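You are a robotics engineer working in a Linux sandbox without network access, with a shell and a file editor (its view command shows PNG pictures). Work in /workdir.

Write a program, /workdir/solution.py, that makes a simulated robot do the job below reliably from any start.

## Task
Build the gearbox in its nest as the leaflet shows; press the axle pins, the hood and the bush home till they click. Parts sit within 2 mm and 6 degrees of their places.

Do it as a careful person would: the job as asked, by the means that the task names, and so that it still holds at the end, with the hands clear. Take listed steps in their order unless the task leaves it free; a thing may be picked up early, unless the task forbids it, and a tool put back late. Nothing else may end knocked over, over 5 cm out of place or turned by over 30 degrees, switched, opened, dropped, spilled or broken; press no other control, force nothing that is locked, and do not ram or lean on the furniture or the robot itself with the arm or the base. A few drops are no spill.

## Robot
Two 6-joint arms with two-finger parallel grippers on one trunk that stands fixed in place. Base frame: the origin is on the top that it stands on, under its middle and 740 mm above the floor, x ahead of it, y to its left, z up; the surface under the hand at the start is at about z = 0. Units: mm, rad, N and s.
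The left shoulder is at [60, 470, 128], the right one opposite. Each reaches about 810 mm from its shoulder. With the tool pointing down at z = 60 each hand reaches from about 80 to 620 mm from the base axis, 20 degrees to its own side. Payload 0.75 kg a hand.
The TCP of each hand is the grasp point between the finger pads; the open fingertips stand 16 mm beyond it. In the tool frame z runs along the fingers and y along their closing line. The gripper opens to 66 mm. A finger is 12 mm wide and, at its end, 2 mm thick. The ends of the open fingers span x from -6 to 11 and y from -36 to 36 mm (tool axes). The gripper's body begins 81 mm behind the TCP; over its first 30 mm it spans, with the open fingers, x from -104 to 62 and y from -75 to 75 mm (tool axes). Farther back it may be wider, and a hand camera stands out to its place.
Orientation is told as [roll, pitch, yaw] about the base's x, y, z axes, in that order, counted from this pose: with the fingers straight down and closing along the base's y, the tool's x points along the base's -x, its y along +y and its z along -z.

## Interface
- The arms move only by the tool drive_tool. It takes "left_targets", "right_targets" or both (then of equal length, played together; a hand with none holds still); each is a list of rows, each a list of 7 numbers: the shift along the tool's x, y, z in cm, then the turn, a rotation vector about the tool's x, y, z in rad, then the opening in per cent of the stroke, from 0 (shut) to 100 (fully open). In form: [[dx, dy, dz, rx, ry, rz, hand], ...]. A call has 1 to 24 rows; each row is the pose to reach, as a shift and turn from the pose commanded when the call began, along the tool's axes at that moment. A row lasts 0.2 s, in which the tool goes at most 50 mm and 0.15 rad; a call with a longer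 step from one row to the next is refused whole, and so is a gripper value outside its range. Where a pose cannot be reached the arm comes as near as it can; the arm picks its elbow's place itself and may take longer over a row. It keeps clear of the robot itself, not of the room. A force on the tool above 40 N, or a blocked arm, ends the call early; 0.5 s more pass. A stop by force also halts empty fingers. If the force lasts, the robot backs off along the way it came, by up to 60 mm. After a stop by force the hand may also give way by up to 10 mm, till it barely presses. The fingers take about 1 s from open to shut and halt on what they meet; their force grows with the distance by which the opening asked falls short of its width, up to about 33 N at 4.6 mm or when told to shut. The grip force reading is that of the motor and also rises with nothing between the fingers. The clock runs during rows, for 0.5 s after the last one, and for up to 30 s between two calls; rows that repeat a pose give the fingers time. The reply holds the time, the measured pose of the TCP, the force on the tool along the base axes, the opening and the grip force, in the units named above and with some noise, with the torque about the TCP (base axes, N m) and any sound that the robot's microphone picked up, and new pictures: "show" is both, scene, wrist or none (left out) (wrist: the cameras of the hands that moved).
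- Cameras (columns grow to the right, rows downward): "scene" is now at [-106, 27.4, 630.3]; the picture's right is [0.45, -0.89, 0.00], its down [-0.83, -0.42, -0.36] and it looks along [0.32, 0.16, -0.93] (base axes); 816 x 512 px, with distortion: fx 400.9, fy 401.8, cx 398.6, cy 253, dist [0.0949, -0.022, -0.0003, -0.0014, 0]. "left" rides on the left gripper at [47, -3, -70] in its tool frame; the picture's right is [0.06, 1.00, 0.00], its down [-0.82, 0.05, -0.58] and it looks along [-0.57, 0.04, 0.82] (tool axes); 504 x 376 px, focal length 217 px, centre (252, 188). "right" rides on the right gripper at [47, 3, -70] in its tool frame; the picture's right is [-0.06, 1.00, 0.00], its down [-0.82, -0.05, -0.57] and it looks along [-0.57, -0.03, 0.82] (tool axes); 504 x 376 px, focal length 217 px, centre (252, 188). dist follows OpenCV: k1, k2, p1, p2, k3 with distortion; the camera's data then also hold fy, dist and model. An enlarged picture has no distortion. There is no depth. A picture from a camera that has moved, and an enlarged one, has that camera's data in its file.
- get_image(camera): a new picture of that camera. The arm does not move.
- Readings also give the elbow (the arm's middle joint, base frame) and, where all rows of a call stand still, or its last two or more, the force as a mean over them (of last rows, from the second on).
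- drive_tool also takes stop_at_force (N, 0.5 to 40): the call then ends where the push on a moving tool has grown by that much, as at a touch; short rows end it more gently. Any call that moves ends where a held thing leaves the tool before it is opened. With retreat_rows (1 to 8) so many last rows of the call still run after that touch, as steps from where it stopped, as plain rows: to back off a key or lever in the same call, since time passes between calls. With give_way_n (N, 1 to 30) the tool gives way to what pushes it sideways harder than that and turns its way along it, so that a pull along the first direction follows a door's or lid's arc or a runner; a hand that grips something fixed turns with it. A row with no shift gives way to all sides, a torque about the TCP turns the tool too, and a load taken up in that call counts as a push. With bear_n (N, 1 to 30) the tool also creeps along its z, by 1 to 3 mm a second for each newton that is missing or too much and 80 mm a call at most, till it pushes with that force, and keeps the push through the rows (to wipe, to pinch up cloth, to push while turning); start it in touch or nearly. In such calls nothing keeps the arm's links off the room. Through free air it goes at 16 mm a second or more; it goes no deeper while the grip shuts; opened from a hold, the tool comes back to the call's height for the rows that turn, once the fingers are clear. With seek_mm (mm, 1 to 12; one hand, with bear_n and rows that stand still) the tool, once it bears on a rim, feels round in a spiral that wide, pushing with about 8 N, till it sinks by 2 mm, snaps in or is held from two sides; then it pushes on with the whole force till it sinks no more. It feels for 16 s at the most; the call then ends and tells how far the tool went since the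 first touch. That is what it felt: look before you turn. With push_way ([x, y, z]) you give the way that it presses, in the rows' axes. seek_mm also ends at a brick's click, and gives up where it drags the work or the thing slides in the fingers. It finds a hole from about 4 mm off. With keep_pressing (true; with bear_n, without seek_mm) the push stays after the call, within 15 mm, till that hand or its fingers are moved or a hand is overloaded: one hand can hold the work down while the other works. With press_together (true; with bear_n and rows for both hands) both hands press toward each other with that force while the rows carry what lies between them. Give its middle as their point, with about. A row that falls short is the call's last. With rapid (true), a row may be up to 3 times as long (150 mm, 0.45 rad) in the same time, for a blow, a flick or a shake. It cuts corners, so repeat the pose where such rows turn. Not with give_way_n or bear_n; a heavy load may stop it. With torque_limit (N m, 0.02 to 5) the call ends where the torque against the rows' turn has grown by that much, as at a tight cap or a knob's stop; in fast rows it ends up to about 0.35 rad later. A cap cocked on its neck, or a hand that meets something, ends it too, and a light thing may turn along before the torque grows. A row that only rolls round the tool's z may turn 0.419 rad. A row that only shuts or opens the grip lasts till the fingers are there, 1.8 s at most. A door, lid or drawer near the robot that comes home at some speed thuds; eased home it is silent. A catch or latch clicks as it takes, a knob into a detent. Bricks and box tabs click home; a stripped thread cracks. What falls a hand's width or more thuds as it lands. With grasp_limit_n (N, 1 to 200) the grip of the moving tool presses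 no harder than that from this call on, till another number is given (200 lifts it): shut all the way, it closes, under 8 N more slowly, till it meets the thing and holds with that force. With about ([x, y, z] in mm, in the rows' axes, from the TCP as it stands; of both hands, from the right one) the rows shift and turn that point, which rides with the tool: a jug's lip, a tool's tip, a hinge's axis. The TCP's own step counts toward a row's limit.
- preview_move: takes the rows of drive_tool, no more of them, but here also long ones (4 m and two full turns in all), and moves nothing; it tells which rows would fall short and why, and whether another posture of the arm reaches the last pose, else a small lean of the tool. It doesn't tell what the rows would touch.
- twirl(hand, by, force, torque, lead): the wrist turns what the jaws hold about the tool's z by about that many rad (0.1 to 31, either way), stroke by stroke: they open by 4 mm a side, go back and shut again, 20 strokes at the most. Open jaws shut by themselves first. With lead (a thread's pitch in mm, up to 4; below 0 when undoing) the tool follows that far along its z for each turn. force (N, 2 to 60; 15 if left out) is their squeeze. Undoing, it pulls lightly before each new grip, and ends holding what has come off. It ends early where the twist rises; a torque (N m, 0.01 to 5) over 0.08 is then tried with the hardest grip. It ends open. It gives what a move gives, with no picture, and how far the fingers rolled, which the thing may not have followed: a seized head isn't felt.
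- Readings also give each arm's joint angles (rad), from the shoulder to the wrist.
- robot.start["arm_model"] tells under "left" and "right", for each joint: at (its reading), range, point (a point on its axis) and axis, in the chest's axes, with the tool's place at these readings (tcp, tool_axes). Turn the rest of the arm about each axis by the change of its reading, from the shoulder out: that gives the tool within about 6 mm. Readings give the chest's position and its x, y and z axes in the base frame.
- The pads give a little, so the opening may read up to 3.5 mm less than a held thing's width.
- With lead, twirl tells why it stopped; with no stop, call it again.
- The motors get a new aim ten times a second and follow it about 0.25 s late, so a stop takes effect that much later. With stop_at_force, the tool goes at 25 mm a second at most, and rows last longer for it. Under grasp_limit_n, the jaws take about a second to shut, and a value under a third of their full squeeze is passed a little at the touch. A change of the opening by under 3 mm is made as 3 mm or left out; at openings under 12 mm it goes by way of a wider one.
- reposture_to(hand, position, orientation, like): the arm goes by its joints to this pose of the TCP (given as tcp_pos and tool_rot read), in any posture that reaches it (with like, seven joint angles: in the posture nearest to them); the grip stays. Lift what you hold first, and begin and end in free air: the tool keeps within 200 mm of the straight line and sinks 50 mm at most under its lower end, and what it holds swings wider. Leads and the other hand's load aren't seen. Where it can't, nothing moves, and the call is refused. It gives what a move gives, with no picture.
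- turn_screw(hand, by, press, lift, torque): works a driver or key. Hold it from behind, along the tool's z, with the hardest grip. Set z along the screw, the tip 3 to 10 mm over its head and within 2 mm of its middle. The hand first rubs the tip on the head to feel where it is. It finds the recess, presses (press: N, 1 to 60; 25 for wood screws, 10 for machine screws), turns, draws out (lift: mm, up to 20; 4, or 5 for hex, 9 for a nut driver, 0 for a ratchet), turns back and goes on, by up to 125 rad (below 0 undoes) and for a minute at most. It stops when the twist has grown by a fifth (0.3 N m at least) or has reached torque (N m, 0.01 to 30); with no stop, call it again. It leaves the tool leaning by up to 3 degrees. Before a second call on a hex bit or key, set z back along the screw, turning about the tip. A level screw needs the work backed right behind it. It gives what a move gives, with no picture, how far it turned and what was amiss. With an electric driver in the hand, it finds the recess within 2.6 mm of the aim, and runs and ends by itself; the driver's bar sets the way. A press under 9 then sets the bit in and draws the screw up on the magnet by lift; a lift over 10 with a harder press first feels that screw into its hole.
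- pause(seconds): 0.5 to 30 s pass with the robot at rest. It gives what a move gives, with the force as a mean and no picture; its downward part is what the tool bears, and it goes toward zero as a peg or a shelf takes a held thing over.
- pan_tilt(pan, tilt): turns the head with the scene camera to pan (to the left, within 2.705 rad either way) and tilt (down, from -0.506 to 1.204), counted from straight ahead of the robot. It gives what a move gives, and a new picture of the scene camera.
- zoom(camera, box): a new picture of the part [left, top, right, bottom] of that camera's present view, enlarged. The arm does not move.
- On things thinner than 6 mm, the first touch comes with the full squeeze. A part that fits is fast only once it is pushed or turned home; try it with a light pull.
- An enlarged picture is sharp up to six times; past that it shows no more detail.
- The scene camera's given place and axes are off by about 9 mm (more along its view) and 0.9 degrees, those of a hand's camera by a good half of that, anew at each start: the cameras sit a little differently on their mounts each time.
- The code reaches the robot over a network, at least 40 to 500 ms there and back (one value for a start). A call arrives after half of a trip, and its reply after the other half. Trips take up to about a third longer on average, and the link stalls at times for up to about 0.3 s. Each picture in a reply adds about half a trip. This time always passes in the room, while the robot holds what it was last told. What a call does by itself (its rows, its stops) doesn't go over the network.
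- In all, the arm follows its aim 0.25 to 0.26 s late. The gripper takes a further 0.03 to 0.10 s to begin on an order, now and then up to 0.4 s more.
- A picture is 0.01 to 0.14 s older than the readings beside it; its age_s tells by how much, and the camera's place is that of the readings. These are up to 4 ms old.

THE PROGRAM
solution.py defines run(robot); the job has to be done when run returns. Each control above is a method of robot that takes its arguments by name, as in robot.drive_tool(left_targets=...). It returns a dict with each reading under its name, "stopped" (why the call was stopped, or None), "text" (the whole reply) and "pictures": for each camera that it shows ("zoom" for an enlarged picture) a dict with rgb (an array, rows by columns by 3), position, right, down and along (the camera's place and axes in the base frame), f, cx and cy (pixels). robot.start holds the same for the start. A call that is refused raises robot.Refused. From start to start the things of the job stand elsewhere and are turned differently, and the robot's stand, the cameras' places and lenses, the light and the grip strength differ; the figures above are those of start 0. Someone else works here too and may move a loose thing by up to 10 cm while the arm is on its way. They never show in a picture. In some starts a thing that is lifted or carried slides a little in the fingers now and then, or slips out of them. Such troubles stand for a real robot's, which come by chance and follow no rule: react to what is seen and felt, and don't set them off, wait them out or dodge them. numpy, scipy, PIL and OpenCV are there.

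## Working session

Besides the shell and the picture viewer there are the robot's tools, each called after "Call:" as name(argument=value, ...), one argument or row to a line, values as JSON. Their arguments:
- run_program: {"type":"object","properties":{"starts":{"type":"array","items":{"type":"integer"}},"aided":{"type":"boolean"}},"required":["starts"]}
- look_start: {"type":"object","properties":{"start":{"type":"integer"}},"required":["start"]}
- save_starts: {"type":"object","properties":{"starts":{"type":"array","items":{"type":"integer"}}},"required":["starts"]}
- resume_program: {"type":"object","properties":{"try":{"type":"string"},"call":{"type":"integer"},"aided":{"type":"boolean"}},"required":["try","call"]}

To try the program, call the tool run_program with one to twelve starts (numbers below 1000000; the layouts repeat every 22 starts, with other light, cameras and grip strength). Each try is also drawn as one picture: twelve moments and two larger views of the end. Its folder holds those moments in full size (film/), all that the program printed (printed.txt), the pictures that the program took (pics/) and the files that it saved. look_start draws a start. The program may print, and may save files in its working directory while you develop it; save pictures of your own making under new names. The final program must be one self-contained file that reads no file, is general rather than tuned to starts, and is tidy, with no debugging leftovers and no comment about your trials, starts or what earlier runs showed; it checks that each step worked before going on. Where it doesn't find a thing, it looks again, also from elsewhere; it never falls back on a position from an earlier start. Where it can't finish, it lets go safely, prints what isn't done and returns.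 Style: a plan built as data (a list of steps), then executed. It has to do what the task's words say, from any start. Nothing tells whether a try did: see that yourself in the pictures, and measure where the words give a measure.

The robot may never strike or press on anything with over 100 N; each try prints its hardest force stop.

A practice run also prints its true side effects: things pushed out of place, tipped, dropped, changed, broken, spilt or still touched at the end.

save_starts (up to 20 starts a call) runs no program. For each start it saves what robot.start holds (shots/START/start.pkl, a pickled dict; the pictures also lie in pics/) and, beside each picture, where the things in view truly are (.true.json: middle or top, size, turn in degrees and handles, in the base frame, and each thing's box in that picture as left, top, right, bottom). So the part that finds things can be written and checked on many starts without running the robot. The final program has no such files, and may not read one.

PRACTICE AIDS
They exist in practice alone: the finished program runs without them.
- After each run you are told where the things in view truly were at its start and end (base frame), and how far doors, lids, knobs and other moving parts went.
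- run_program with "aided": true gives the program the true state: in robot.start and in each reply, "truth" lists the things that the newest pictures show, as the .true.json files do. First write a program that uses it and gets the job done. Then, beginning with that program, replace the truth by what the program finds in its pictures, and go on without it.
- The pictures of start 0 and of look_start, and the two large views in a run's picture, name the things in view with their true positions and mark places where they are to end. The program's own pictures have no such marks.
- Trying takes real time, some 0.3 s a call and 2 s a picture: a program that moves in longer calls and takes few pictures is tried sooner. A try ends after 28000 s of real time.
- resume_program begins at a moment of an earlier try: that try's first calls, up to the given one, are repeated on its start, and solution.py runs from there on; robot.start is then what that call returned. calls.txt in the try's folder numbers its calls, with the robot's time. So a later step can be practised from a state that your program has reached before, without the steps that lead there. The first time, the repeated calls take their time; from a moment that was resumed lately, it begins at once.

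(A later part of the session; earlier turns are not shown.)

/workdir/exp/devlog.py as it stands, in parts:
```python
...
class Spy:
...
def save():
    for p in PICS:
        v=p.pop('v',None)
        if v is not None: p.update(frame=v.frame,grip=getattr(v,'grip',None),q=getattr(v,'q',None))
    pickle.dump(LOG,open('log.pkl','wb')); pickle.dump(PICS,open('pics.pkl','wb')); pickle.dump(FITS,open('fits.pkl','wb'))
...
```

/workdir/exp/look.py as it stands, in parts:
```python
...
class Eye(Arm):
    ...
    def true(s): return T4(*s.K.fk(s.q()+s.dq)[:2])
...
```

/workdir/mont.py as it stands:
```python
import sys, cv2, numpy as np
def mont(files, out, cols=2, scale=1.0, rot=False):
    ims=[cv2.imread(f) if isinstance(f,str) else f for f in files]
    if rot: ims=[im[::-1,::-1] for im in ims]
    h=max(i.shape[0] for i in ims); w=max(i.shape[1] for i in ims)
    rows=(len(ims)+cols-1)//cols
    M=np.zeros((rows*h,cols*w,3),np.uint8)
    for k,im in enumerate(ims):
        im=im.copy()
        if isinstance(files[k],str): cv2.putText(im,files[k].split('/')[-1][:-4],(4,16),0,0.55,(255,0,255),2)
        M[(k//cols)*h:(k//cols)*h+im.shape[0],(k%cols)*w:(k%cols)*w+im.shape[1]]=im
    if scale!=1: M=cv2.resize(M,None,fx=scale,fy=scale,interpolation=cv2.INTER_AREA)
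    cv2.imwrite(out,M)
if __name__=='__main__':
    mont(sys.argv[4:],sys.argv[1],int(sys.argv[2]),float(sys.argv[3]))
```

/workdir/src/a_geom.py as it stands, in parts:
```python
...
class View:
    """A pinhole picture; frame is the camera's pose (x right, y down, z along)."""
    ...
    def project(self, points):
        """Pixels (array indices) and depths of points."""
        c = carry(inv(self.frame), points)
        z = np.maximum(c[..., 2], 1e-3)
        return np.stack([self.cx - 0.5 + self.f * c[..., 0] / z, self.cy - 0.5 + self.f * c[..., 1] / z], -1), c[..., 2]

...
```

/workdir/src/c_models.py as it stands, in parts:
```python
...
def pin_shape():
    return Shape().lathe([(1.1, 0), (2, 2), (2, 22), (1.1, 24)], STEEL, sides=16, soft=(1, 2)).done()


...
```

View /workdir/v/a.png

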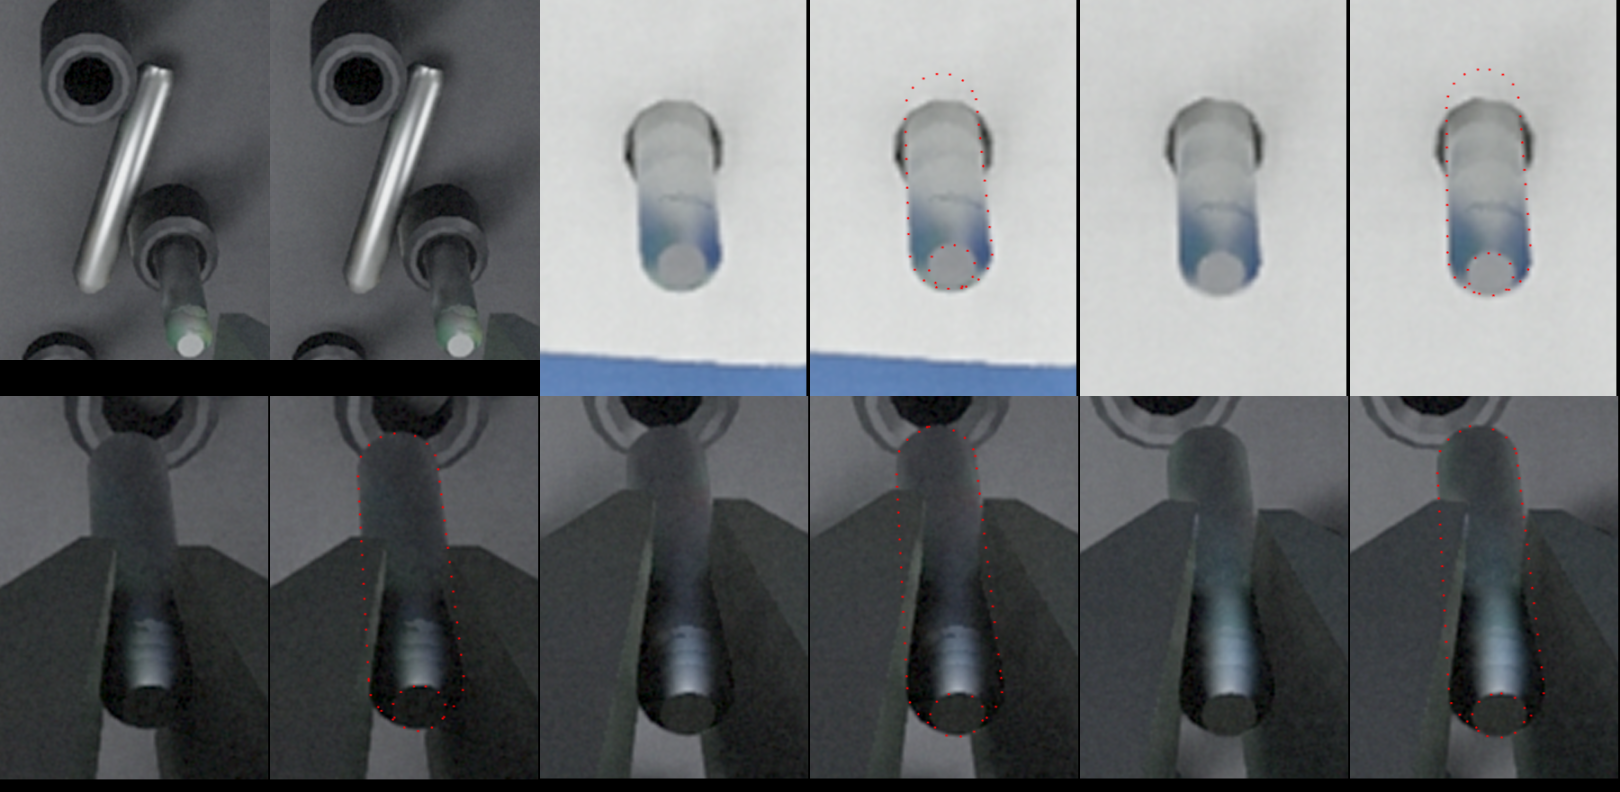

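```bash
cd /workdir && sed -i 's/\[(1.1, 0), (2, 2), (2, 22), (1.1, 24)\]/[(1.15, 0), (2, 1.45), (2, 22.55), (1.15, 24)]/' src/c_models.py && cat > /tmp/a.py <<'E'
from dev import *
for s in range(22):
    T=json.load(open(f'shots/{s}/pics/000_scene.true.json'))['things']
    st=pickle.load(open(f'shots/{s}/start.pkl','rb'))
    ab={'gear housing':'HS','output gear':'OG','worm motor':'MO','motor driver board':'DR','gearbox hood':'HD','output bush':'BU','gearbox leaflet':'LF','housing parts board':'WB'}
    print(s,' '.join(f"{ab[t['name']]}({t['centre'][0]:.0f},{t['centre'][1]:.0f},z{t['foot_top_z'][0]:.0f},{t['yaw']:.0f}"+(f",T{t['tilt']}" if t['tilt'] else '')+')' for t in T if t['name'] in ab),st['head pan, tilt'])
mont([f'shots/{s}/pics/000_scene.png' for s in range(22)],'v/a.png',4,0.5)
E
./r /tmp/a.py
```

```text
0 HS(14,-171,z5,179) OG(188,216,z0,-162) MO(108,-213,z5,-78) DR(194,-18,z0,44) HD(-114,224,z0,16) BU(217,-83,z0,-90) WB(42,-239,z0,79) [0.469, 1.201]
1 HS(157,-162,z5,168) OG(117,90,z14,135) MO(70,-322,z0,50,T14) DR(96,-29,z14,171) HD(-32,285,z0,-114) BU(230,-243,z0,64) WB(65,-225,z0,83) [0.01, 1.222]
2 HS(189,-81,z0,-11,T3) OG(-167,278,z0,-92) MO(72,-267,z0,73,T3) DR(74,-99,z5,44) HD(-47,317,z0,67) BU(-35,91,z0,97) [0.572, 1.201]
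3 HS(64,-153,z5,-16) OG(235,41,z0,-130) MO(265,-186,z0,-15) DR(179,-360,z0,15) HD(-48,186,z0,37) BU(306,-284,z0,-47) WB(100,-220,z0,85) [0.073, 1.201]
4 HS(31,-176,z5,164) OG(256,102,z0,-34) MO(223,34,z0,-54) DR(309,-34,z0,-85) HD(-116,233,z0,89) BU(278,-271,z0,-48) WB(122,-181,z0,93) [0.19, 1.251]
5 HS(31,-227,z5,-130) OG(141,14,z7,-152,T7) MO(247,-248,z0,-10) DR(28,-329,z5,-69) HD(15,219,z0,126) BU(273,-108,z0,-35) WB(68,-268,z0,89) [0.157, 1.075]
6 HS(314,-185,z0,-80) OG(256,283,z0,130) MO(67,-333,z0,27) DR(36,-94,z5,-92) HD(-86,280,z0,-101) BU(272,-58,z0,-73) WB(66,-168,z0,96) [0.145, 1.185]
7 HS(307,-276,z0,-63) OG(47,336,z0,-152) MO(-13,-103,z0,-81) DR(201,-123,z0,-171) HD(-158,235,z0,179) BU(183,-80,z0,-128) WB(65,-265,z0,90) [0.003, 1.201]
8 HS(150,-329,z0,159,T4) OG(2,258,z0,-2) MO(263,-216,z0,17) DR(158,107,z5,-54,T17) HD(-115,214,z0,-119) BU(316,-33,z0,-161) WB(85,-190,z0,82) [0.302, 1.201]
9 HS(59,-207,z5,-24) OG(-21,129,z0,-83) MO(89,-338,z0,43) DR(174,83,z6,2,T21) HD(-46,233,z0,6) BU(195,-198,z5,46) WB(142,-175,z0,99) [0.094, 1.201]
10 HS(321,-117,z0,-52) OG(130,136,z-1,-13,T9) MO(148,-231,z5,125) DR(129,50,z8,-57) HD(-109,253,z0,66) BU(-22,-152,z0,-55) WB(113,-211,z0,89) [0.244, 1.178]
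11 HS(66,-155,z5,177) OG(253,121,z0,6) MO(234,-17,z0,49) DR(21,-283,z0,-148,T12) HD(-17,235,z0,-4) BU(204,-385,z0,-171) WB(87,-188,z0,81) [0.223, 1.201]
12 HS(290,-105,z0,80,T4) OG(85,92,z-3,21,T40) MO(338,-293,z0,-164,T18) DR(118,-15,z8,-26) HD(-52,221,z0,164) BU(227,116,z0,90) WB(228,-223,z0,103) [0.019, 1.201]
13 HS(6,-151,z5,-87) OG(188,-2,z-2,155,T22) MO(324,-145,z0,-177) DR(247,-56,z0,-122) HD(-41,280,z0,179) BU(239,-146,z0,66) WB(90,-183,z0,100) [-0.016, 1.201]
14 HS(28,-250,z5,-99) OG(222,205,z0,-56) MO(-36,-122,z0,121) DR(263,-362,z0,-52) HD(229,-69,z0,-177) BU(189,-180,z0,-109) WB(65,-265,z0,90) [-0.293, 1.201]
15 HS(10,-187,z0,70,T6) OG(74,126,z0,-152) MO(316,-139,z0,-60) DR(284,-301,z0,-53) HD(-35,200,z0,-66) BU(263,-214,z0,123) WB(107,-195,z0,87) [0.288, 1.182]
16 HS(275,-90,z0,86) OG(-46,242,z0,140) MO(300,-241,z0,-50) DR(126,26,z8,-16) HD(290,105,z0,136) BU(60,-112,z5,-65) WB(82,-190,z0,80) [0.075, 1.201]
17 HS(352,-164,z0,-15) OG(45,293,z-1,-123,T12) MO(190,-288,z0,77,T11) DR(295,-47,z0,158) HD(-128,216,z0,-161) BU(279,91,z0,-68) WB(102,-221,z0,118) [0.201, 1.237]
18 HS(101,-212,z5,23) OG(104,78,z14,-66) MO(244,-17,z0,134) DR(141,-64,z6,-123,T17) HD(-197,204,z0,11) BU(186,-307,z5,-129) WB(156,-248,z0,109) [0.497, 1.201]
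19 HS(34,-148,z5,9) OG(90,127,z-2,-17,T15) MO(311,-336,z0,-1) DR(93,-297,z5,166) HD(-66,225,z0,55) BU(192,147,z0,-154) WB(70,-215,z0,79) [-0.049, 1.182]
20 HS(11,-246,z5,-116) OG(262,207,z0,110) MO(317,-186,z0,2) DR(37,-124,z5,20) HD(-114,218,z0,19) BU(283,99,z0,-25) WB(82,-203,z0,84) [0.11, 1.215]
21 HS(163,-209,z5,-57) OG(107,-3,z8,1,T19) MO(20,-261,z0,-149) DR(186,-44,z0,143) HD(-92,268,z0,59) BU(274,-20,z0,-175) WB(191,-246,z0,121) [0.194, 1.25]
```

View /workdir/v/a.png

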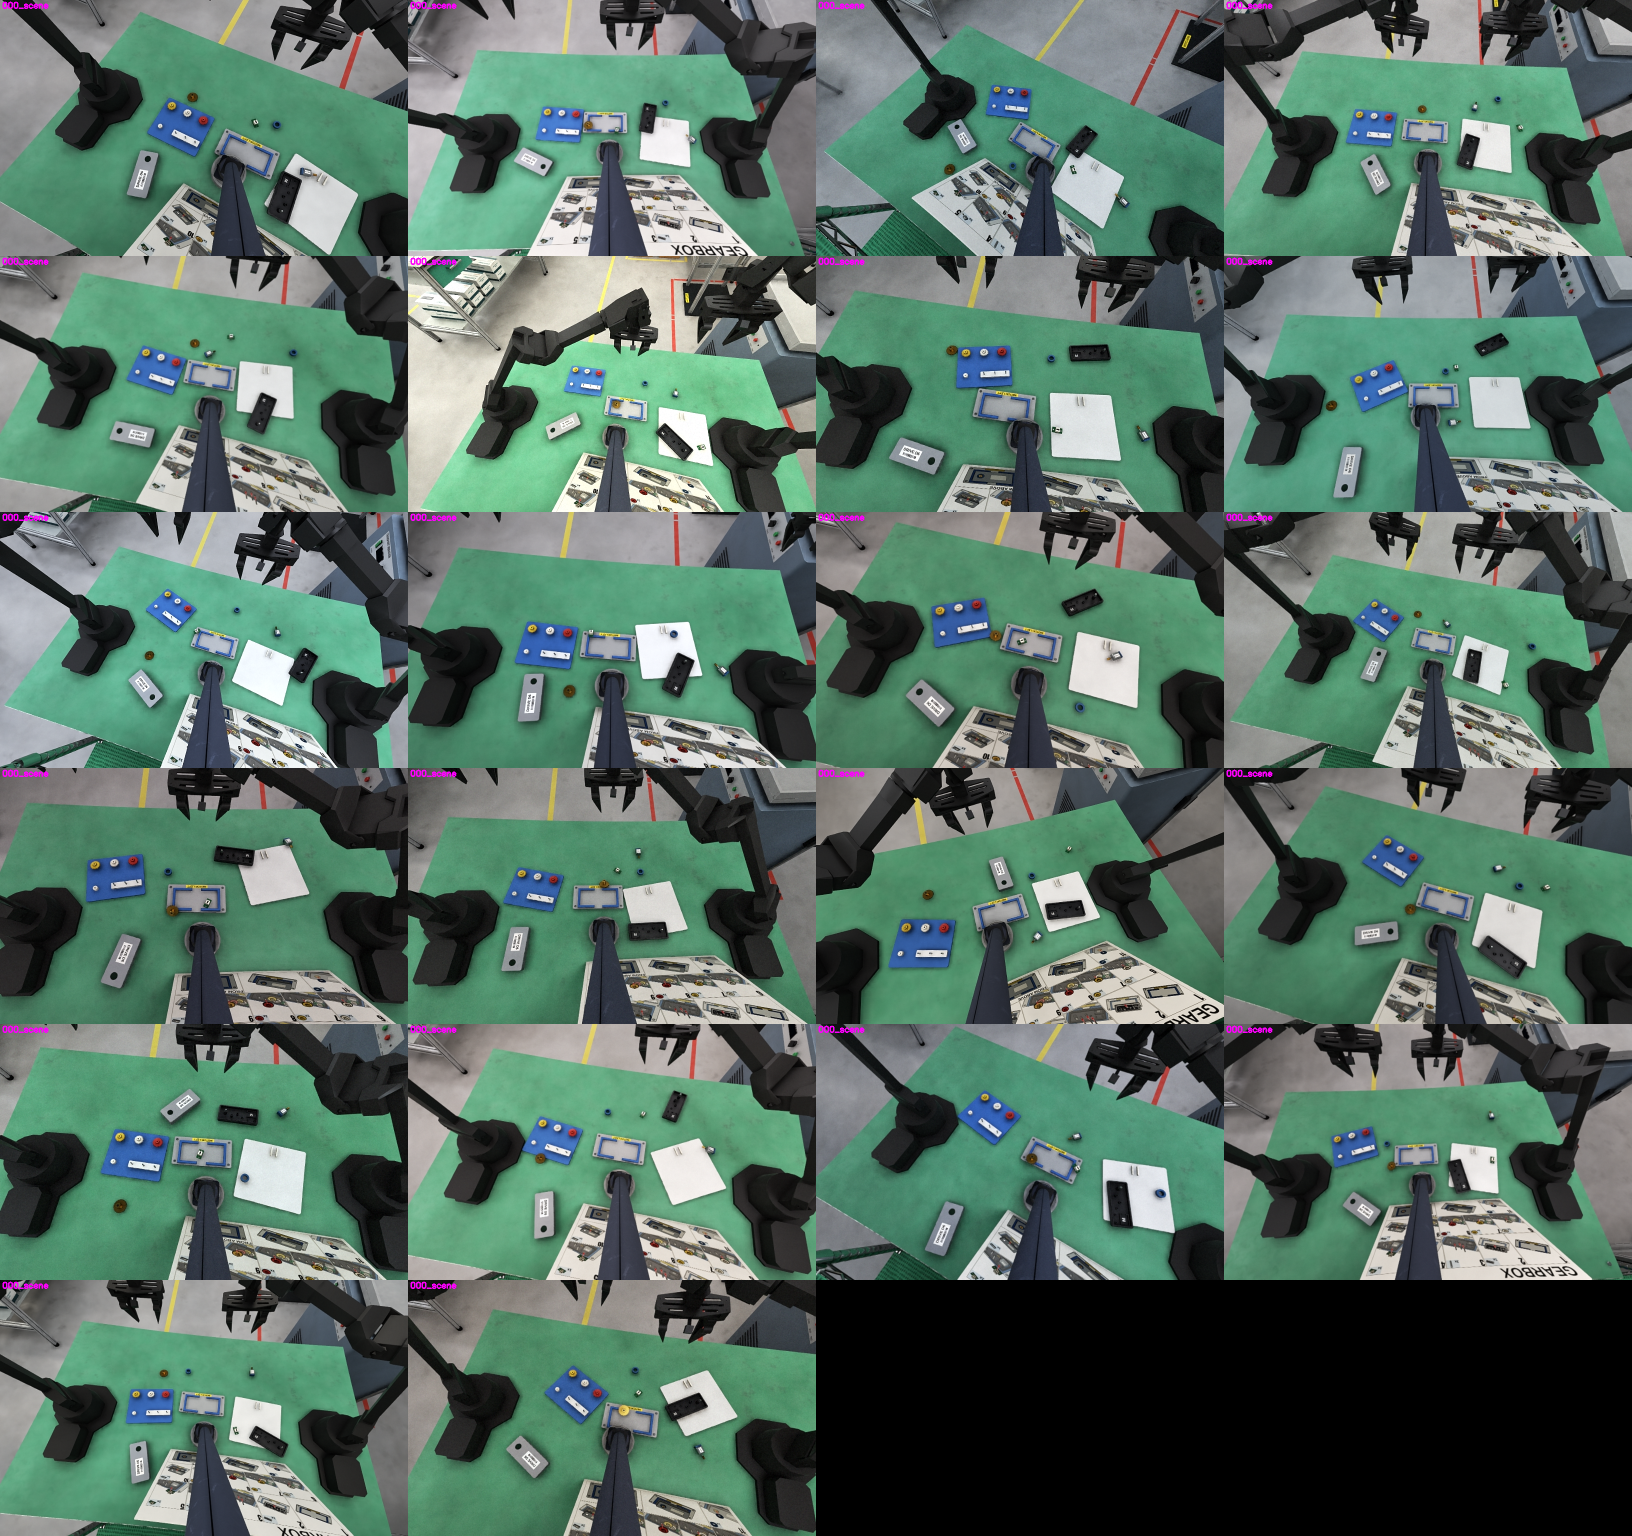

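```bash
cd /workdir && cat > exp/e10.py <<'E'
note=say
def run(robot):
  robot=Spy(robot); truths=[]
  try:
    seen={t['name']:t for t in robot.start['truth']}
    for pan in(0.55,-0.55):
        r=robot.pan_tilt(pan=pan,tilt=1.204); pic=r['pictures']['scene']; v=View(pic); v.q=('full',pan)
        for t in r['truth']: seen[t['name']]=t
        for n,t in seen.items():
            c=np.array(t['centre'])
            if (c[1]>0)!=(pan>0) or n in('axle pin','housing parts board','gearbox leaflet','white gear','red gear','yellow gear'): continue
            u=v.project(c)[0]; k=3 if max(t['size'])>100 else 6
            box=np.array([v.width,v.height])/k; c0=np.clip(u-box/2,0,[v.width,v.height]-box)
            z=View(robot.zoom(camera='scene',box=[int(a) for a in np.r_[c0,c0+box]])['pictures']['zoom']); z.q=(n,pan)
    for pan in(2.7,):
        r=robot.pan_tilt(pan=pan,tilt=1.204); v=View(r['pictures']['scene']); v.q=('full',pan)
        for t in r['truth']: seen[t['name']]=t
    json.dump(seen,open('truth.json','w'))
    pickle.dump(robot.start,open('start.pkl','wb'))
  finally: save()
E
./build exp/devlog.py exp/e10.py
```

```text
(no output)
```

Call:
run_program(
  starts=[22,23,24,25,26,27,28,29,30,31,32,33],
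  aided=true,
)

```text
start 22: the program ran to its end; ended at 9 s after 10 calls; force stops 0; side effects: none; picture: runs/020_start22/film.png
truly, at the start (base frame, mm): gear housing middle [14.0, -171.0, 20.0], turned 179.0 degrees; white gear middle [120.0, 200.0, 18.0], turned 90.0 degrees; yellow gear middle [120.0, 260.0, 18.0], turned 90.0 degrees; red gear middle [120.0, 140.0, 18.0], turned 90.0 degrees; output gear middle [188.0, 216.0, 10.0], turned -162.0 degrees; worm motor middle [108.0, -213.0, 13.0], turned -78.0 degrees; motor driver board middle [194.0, -18.0, 7.0], turned 44.0 degrees; gearbox hood middle [-114.0, 224.0, 10.0], turned 16.0 degrees; output bush middle [217.0, -83.0, 6.0], turned -90.0 degrees; gear parts board middle [75.0, 200.0, 9.0], turned 90.0 degrees; housing parts board middle [42.0, -239.0, 6.0], turned 79.0 degrees
truly, at the end (base frame, mm): motor driver board middle [194.0, -18.0, 7.0], turned 44.0 degrees; gearbox hood middle [-114.0, 224.0, 10.0], turned 16.0 degrees; output bush middle [217.0, -83.0, 6.0], turned -90.0 degrees; gear parts board middle [75.0, 200.0, 9.0], turned 90.0 degrees; housing parts board middle [42.0, -239.0, 6.0], turned 79.0 degrees

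start 23: the program ran to its end; ended at 9 s after 10 calls; force stops 0; side effects: none; picture: runs/020_start23/film.png
truly, at the start (base frame, mm): gear housing middle [157.0, -162.0, 20.0], turned 168.0 degrees; white gear middle [170.0, 205.0, 18.0], turned 87.0 degrees; yellow gear middle [173.0, 265.0, 18.0], turned 87.0 degrees; red gear middle [167.0, 145.0, 18.0], turned 87.0 degrees; output gear middle [117.0, 90.0, 24.0], turned 135.0 degrees; worm motor middle [70.0, -322.0, 13.0], turned 50.0 degrees; motor driver board middle [96.0, -29.0, 21.0], turned 171.0 degrees; gearbox hood middle [-32.0, 285.0, 10.0], turned -114.0 degrees; output bush middle [230.0, -243.0, 6.0], turned 64.0 degrees; gear parts board middle [125.0, 208.0, 9.0], turned 87.0 degrees; housing parts board middle [65.0, -225.0, 6.0], turned 83.0 degrees
truly, at the end (base frame, mm): gear housing middle [157.0, -162.0, 20.0], turned 168.0 degrees; gearbox hood middle [-32.0, 285.0, 10.0], turned -114.0 degrees; output bush middle [230.0, -243.0, 6.0], turned 64.0 degrees; gear parts board middle [125.0, 208.0, 9.0], turned 87.0 degrees; housing parts board middle [65.0, -225.0, 6.0], turned 83.0 degrees

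start 24: the program ran to its end; ended at 10 s after 10 calls; force stops 0; side effects: none; picture: runs/020_start24/film.png
truly, at the start (base frame, mm): gear housing middle [189.0, -81.0, 18.0], turned -11.0 degrees; white gear middle [227.0, 273.0, 18.0], turned 116.0 degrees; yellow gear middle [201.0, 327.0, 18.0], turned 116.0 degrees; red gear middle [252.0, 219.0, 18.0], turned 116.0 degrees; output gear middle [-167.0, 278.0, 10.0], turned -92.0 degrees; worm motor middle [72.0, -267.0, 9.0], turned 73.0 degrees; motor driver board middle [74.0, -99.0, 12.0], turned 44.0 degrees; gearbox hood middle [-47.0, 317.0, 10.0], turned 67.0 degrees; output bush middle [-35.0, 91.0, 6.0], turned 97.0 degrees; gear parts board middle [186.0, 254.0, 9.0], turned 116.0 degrees; housing parts board middle [58.0, -158.0, 6.0], turned 88.0 degrees
truly, at the end (base frame, mm): gear housing middle [189.0, -81.0, 18.0], turned -11.0 degrees; red gear middle [252.0, 219.0, 18.0], turned 116.0 degrees; output gear middle [-167.0, 278.0, 10.0], turned -92.0 degrees; worm motor middle [72.0, -267.0, 9.0], turned 73.0 degrees; motor driver board middle [74.0, -99.0, 12.0], turned 44.0 degrees; gearbox hood middle [-47.0, 317.0, 10.0], turned 67.0 degrees; output bush middle [-35.0, 91.0, 6.0], turned 97.0 degrees; gear parts board middle [186.0, 254.0, 9.0], turned 116.0 degrees; housing parts board middle [58.0, -158.0, 6.0], turned 88.0 degrees

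start 25: the program ran to its end; ended at 9 s after 10 calls; force stops 0; side effects: none; picture: runs/020_start25/film.png
truly, at the start (base frame, mm): gear housing middle [64.0, -153.0, 20.0], turned -16.0 degrees; white gear middle [179.0, 237.0, 18.0], turned 89.0 degrees; yellow gear middle [180.0, 297.0, 18.0], turned 89.0 degrees; red gear middle [179.0, 177.0, 18.0], turned 89.0 degrees; output gear middle [235.0, 41.0, 10.0], turned -130.0 degrees; worm motor middle [265.0, -186.0, 8.0], turned -15.0 degrees; motor driver board middle [179.0, -360.0, 7.0], turned 15.0 degrees; gearbox hood middle [-48.0, 186.0, 10.0], turned 37.0 degrees; output bush middle [306.0, -284.0, 6.0], turned -47.0 degrees; gear parts board middle [134.0, 237.0, 9.0], turned 89.0 degrees; housing parts board middle [100.0, -220.0, 6.0], turned 85.0 degrees
truly, at the end (base frame, mm): worm motor middle [265.0, -186.0, 8.0], turned -15.0 degrees; motor driver board middle [179.0, -360.0, 7.0], turned 15.0 degrees; gearbox hood middle [-48.0, 186.0, 10.0], turned 37.0 degrees; output bush middle [306.0, -284.0, 6.0], turned -47.0 degrees; gear parts board middle [134.0, 237.0, 9.0], turned 89.0 degrees; housing parts board middle [100.0, -220.0, 6.0], turned 85.0 degrees

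start 26: the program ran to its end; ended at 13 s after 10 calls; force stops 0; side effects: none; picture: runs/020_start26/film.png
truly, at the start (base frame, mm): gear housing middle [31.0, -176.0, 20.0], turned 164.0 degrees; white gear middle [167.0, 213.0, 18.0], turned 82.0 degrees; yellow gear middle [175.0, 272.0, 18.0], turned 82.0 degrees; red gear middle [158.0, 154.0, 18.0], turned 82.0 degrees; output gear middle [256.0, 102.0, 10.0], turned -34.0 degrees; worm motor middle [223.0, 34.0, 8.0], turned -54.0 degrees; motor driver board middle [309.0, -34.0, 7.0], turned -85.0 degrees; gearbox hood middle [-116.0, 233.0, 10.0], turned 89.0 degrees; output bush middle [278.0, -271.0, 6.0], turned -48.0 degrees; housing parts board middle [122.0, -181.0, 6.0], turned 93.0 degrees; gear parts board middle [122.0, 219.0, 9.0], turned 82.0 degrees
truly, at the end (base frame, mm): output gear middle [256.0, 102.0, 10.0], turned -34.0 degrees; worm motor middle [223.0, 34.0, 8.0], turned -54.0 degrees; motor driver board middle [309.0, -34.0, 7.0], turned -85.0 degrees; gearbox hood middle [-116.0, 233.0, 10.0], turned 89.0 degrees; output bush middle [278.0, -271.0, 6.0], turned -48.0 degrees; housing parts board middle [122.0, -181.0, 6.0], turned 93.0 degrees; gear parts board middle [122.0, 219.0, 9.0], turned 82.0 degrees

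start 27: the program ran to its end; ended at 14 s after 10 calls; force stops 0; side effects: none; picture: runs/020_start27/film.png
truly, at the start (base frame, mm): gear housing middle [31.0, -227.0, 20.0], turned -130.0 degrees; white gear middle [291.0, 184.0, 18.0], turned 90.0 degrees; yellow gear middle [291.0, 244.0, 18.0], turned 90.0 degrees; red gear middle [292.0, 124.0, 18.0], turned 90.0 degrees; output gear middle [141.0, 14.0, 20.0], turned -152.0 degrees; worm motor middle [247.0, -248.0, 8.0], turned -10.0 degrees; motor driver board middle [28.0, -329.0, 12.0], turned -69.0 degrees; gearbox hood middle [15.0, 219.0, 10.0], turned 126.0 degrees; output bush middle [273.0, -108.0, 6.0], turned -35.0 degrees; gear parts board middle [246.0, 183.0, 9.0], turned 90.0 degrees; housing parts board middle [68.0, -268.0, 6.0], turned 89.0 degrees
truly, at the end (base frame, mm): white gear middle [291.0, 184.0, 18.0], turned 90.0 degrees; yellow gear middle [291.0, 244.0, 18.0], turned 90.0 degrees; red gear middle [292.0, 124.0, 18.0], turned 90.0 degrees; worm motor middle [247.0, -248.0, 8.0], turned -10.0 degrees; gearbox hood middle [15.0, 219.0, 10.0], turned 126.0 degrees; output bush middle [273.0, -108.0, 6.0], turned -35.0 degrees; gear parts board middle [246.0, 183.0, 9.0], turned 90.0 degrees; housing parts board middle [68.0, -268.0, 6.0], turned 89.0 degrees

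start 28: the program ran to its end; ended at 10 s after 10 calls; force stops 0; side effects: none; picture: runs/020_start28/film.png
truly, at the start (base frame, mm): gear housing middle [314.0, -185.0, 15.0], turned -80.0 degrees; white gear middle [257.0, 170.0, 18.0], turned 101.0 degrees; yellow gear middle [245.0, 229.0, 18.0], turned 101.0 degrees; red gear middle [269.0, 111.0, 18.0], turned 101.0 degrees; output gear middle [256.0, 283.0, 10.0], turned 130.0 degrees; worm motor middle [67.0, -333.0, 8.0], turned 27.0 degrees; motor driver board middle [36.0, -94.0, 12.0], turned -92.0 degrees; gearbox hood middle [-86.0, 280.0, 10.0], turned -101.0 degrees; output bush middle [272.0, -58.0, 6.0], turned -73.0 degrees; gear parts board middle [213.0, 161.0, 9.0], turned 101.0 degrees; housing parts board middle [66.0, -168.0, 6.0], turned 96.0 degrees
truly, at the end (base frame, mm): gear housing middle [314.0, -185.0, 15.0], turned -80.0 degrees; white gear middle [257.0, 170.0, 18.0], turned 101.0 degrees; yellow gear middle [245.0, 229.0, 18.0], turned 101.0 degrees; red gear middle [269.0, 111.0, 18.0], turned 101.0 degrees; output gear middle [256.0, 283.0, 10.0], turned 130.0 degrees; gearbox hood middle [-86.0, 280.0, 10.0], turned -101.0 degrees; output bush middle [272.0, -58.0, 6.0], turned -73.0 degrees; gear parts board middle [213.0, 161.0, 9.0], turned 101.0 degrees; housing parts board middle [66.0, -168.0, 6.0], turned 96.0 degrees

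start 29: the program ran to its end; ended at 8 s after 10 calls; force stops 0; side effects: none; picture: runs/020_start29/film.png
truly, at the start (base frame, mm): gear housing middle [307.0, -276.0, 15.0], turned -63.0 degrees; white gear middle [169.0, 196.0, 18.0], turned 116.0 degrees; yellow gear middle [143.0, 250.0, 18.0], turned 116.0 degrees; red gear middle [195.0, 142.0, 18.0], turned 116.0 degrees; output gear middle [47.0, 336.0, 10.0], turned -152.0 degrees; worm motor middle [-13.0, -103.0, 8.0], turned -81.0 degrees; motor driver board middle [201.0, -123.0, 7.0], turned -171.0 degrees; gearbox hood middle [-158.0, 235.0, 10.0], turned 179.0 degrees; output bush middle [183.0, -80.0, 6.0], turned -128.0 degrees; gear parts board middle [128.0, 177.0, 9.0], turned 116.0 degrees; housing parts board middle [65.0, -265.0, 6.0], turned 90.0 degrees
truly, at the end (base frame, mm): gear housing middle [307.0, -276.0, 15.0], turned -63.0 degrees; output gear middle [47.0, 336.0, 10.0], turned -152.0 degrees; motor driver board middle [201.0, -123.0, 7.0], turned -171.0 degrees; gearbox hood middle [-158.0, 235.0, 10.0], turned 179.0 degrees; output bush middle [183.0, -80.0, 6.0], turned -128.0 degrees; gear parts board middle [128.0, 177.0, 9.0], turned 116.0 degrees; housing parts board middle [65.0, -265.0, 6.0], turned 90.0 degrees

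start 30: the program ran to its end; ended at 10 s after 10 calls; force stops 0; side effects: none; picture: runs/020_start30/film.png
truly, at the start (base frame, mm): gear housing middle [150.0, -329.0, 17.0], turned 159.0 degrees; white gear middle [272.0, 236.0, 18.0], turned 69.0 degrees; yellow gear middle [293.0, 292.0, 18.0], turned 69.0 degrees; red gear middle [251.0, 180.0, 18.0], turned 69.0 degrees; output gear middle [2.0, 258.0, 10.0], turned -2.0 degrees; worm motor middle [263.0, -216.0, 8.0], turned 17.0 degrees; motor driver board middle [158.0, 107.0, 16.0], turned -54.0 degrees; gearbox hood middle [-115.0, 214.0, 10.0], turned -119.0 degrees; output bush middle [316.0, -33.0, 6.0], turned -161.0 degrees; gear parts board middle [230.0, 252.0, 9.0], turned 69.0 degrees; housing parts board middle [85.0, -190.0, 6.0], turned 82.0 degrees
truly, at the end (base frame, mm): white gear middle [272.0, 236.0, 18.0], turned 69.0 degrees; yellow gear middle [293.0, 292.0, 18.0], turned 69.0 degrees; red gear middle [251.0, 180.0, 18.0], turned 69.0 degrees; output gear middle [2.0, 258.0, 10.0], turned -2.0 degrees; worm motor middle [263.0, -216.0, 8.0], turned 17.0 degrees; gearbox hood middle [-115.0, 214.0, 10.0], turned -119.0 degrees; output bush middle [316.0, -33.0, 6.0], turned -161.0 degrees; gear parts board middle [230.0, 252.0, 9.0], turned 69.0 degrees; housing parts board middle [85.0, -190.0, 6.0], turned 82.0 degrees

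start 31: the program ran to its end; ended at 11 s after 10 calls; force stops 0; side effects: none; picture: runs/020_start31/film.png
truly, at the start (base frame, mm): gear housing middle [59.0, -207.0, 20.0], turned -24.0 degrees; white gear middle [169.0, 222.0, 18.0], turned 88.0 degrees; yellow gear middle [171.0, 282.0, 18.0], turned 88.0 degrees; red gear middle [167.0, 162.0, 18.0], turned 88.0 degrees; output gear middle [-21.0, 129.0, 10.0], turned -83.0 degrees; worm motor middle [89.0, -338.0, 8.0], turned 43.0 degrees; motor driver board middle [174.0, 83.0, 18.0], turned 2.0 degrees; gearbox hood middle [-46.0, 233.0, 10.0], turned 6.0 degrees; output bush middle [195.0, -198.0, 11.0], turned 46.0 degrees; housing parts board middle [142.0, -175.0, 6.0], turned 99.0 degrees; gear parts board middle [124.0, 224.0, 9.0], turned 88.0 degrees
truly, at the end (base frame, mm): gear housing middle [59.0, -207.0, 20.0], turned -24.0 degrees; output gear middle [-21.0, 129.0, 10.0], turned -83.0 degrees; axle pin middle [88.0, 190.0, 17.0], turned 88.0 degrees; axle pin middle [89.0, 225.0, 17.0], turned 88.0 degrees; gearbox hood middle [-46.0, 233.0, 10.0], turned 6.0 degrees; output bush middle [195.0, -198.0, 11.0], turned 46.0 degrees; housing parts board middle [142.0, -175.0, 6.0], turned 99.0 degrees; gear parts board middle [124.0, 224.0, 9.0], turned 88.0 degrees

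start 32: the program ran to its end; ended at 9 s after 10 calls; force stops 0; side effects: none; picture: runs/020_start32/film.png
truly, at the start (base frame, mm): gear housing middle [321.0, -117.0, 15.0], turned -52.0 degrees; white gear middle [192.0, 281.0, 18.0], turned 116.0 degrees; yellow gear middle [166.0, 335.0, 18.0], turned 116.0 degrees; red gear middle [219.0, 228.0, 18.0], turned 116.0 degrees; output gear middle [130.0, 136.0, 13.0], turned -13.0 degrees; worm motor middle [148.0, -231.0, 13.0], turned 125.0 degrees; motor driver board middle [129.0, 50.0, 15.0], turned -57.0 degrees; gearbox hood middle [-109.0, 253.0, 10.0], turned 66.0 degrees; output bush middle [-22.0, -152.0, 6.0], turned -55.0 degrees; gear parts board middle [152.0, 262.0, 9.0], turned 116.0 degrees; housing parts board middle [113.0, -211.0, 6.0], turned 89.0 degrees
truly, at the end (base frame, mm): gear housing middle [321.0, -117.0, 15.0], turned -52.0 degrees; gearbox hood middle [-109.0, 253.0, 10.0], turned 66.0 degrees; output bush middle [-22.0, -152.0, 6.0], turned -55.0 degrees; gear parts board middle [152.0, 262.0, 9.0], turned 116.0 degrees; housing parts board middle [113.0, -211.0, 6.0], turned 89.0 degrees

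start 33: the program ran to its end; ended at 8 s after 10 calls; force stops 0; side effects: none; picture: runs/020_start33/film.png
truly, at the start (base frame, mm): gear housing middle [66.0, -155.0, 20.0], turned 177.0 degrees; white gear middle [227.0, 272.0, 18.0], turned 68.0 degrees; yellow gear middle [249.0, 327.0, 18.0], turned 68.0 degrees; red gear middle [205.0, 216.0, 18.0], turned 68.0 degrees; output gear middle [253.0, 121.0, 10.0], turned 6.0 degrees; worm motor middle [234.0, -17.0, 8.0], turned 49.0 degrees; motor driver board middle [21.0, -283.0, 10.0], turned -148.0 degrees; axle pin middle [127.0, 237.0, 17.0], turned 68.0 degrees; axle pin middle [140.0, 269.0, 17.0], turned 68.0 degrees; axle pin middle [153.0, 302.0, 17.0], turned 68.0 degrees; gearbox hood middle [-17.0, 235.0, 10.0], turned -4.0 degrees; output bush middle [204.0, -385.0, 6.0], turned -171.0 degrees; gear parts board middle [185.0, 289.0, 9.0], turned 68.0 degrees; housing parts board middle [87.0, -188.0, 6.0], turned 81.0 degrees
truly, at the end (base frame, mm): gearbox hood middle [-17.0, 235.0, 10.0], turned -4.0 degrees; output bush middle [204.0, -385.0, 6.0], turned -171.0 degrees
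```

```bash
cd /workdir; ls -ld --time-style=full-iso runs/0[23]* | awk '{print $7,$9}'
```

```text
09:16:35.746420836 runs/020_start22
09:16:46.486421289 runs/020_start23
09:16:46.718421298 runs/020_start24
09:16:20.102420176 runs/020_start25
09:16:37.754420920 runs/020_start26
09:16:23.402420315 runs/020_start27
09:16:46.502421289 runs/020_start28
09:16:34.606420788 runs/020_start29
09:16:23.234420308 runs/020_start30
09:16:34.326420776 runs/020_start31
09:16:47.106421315 runs/020_start32
09:16:20.106420176 runs/020_start33
```

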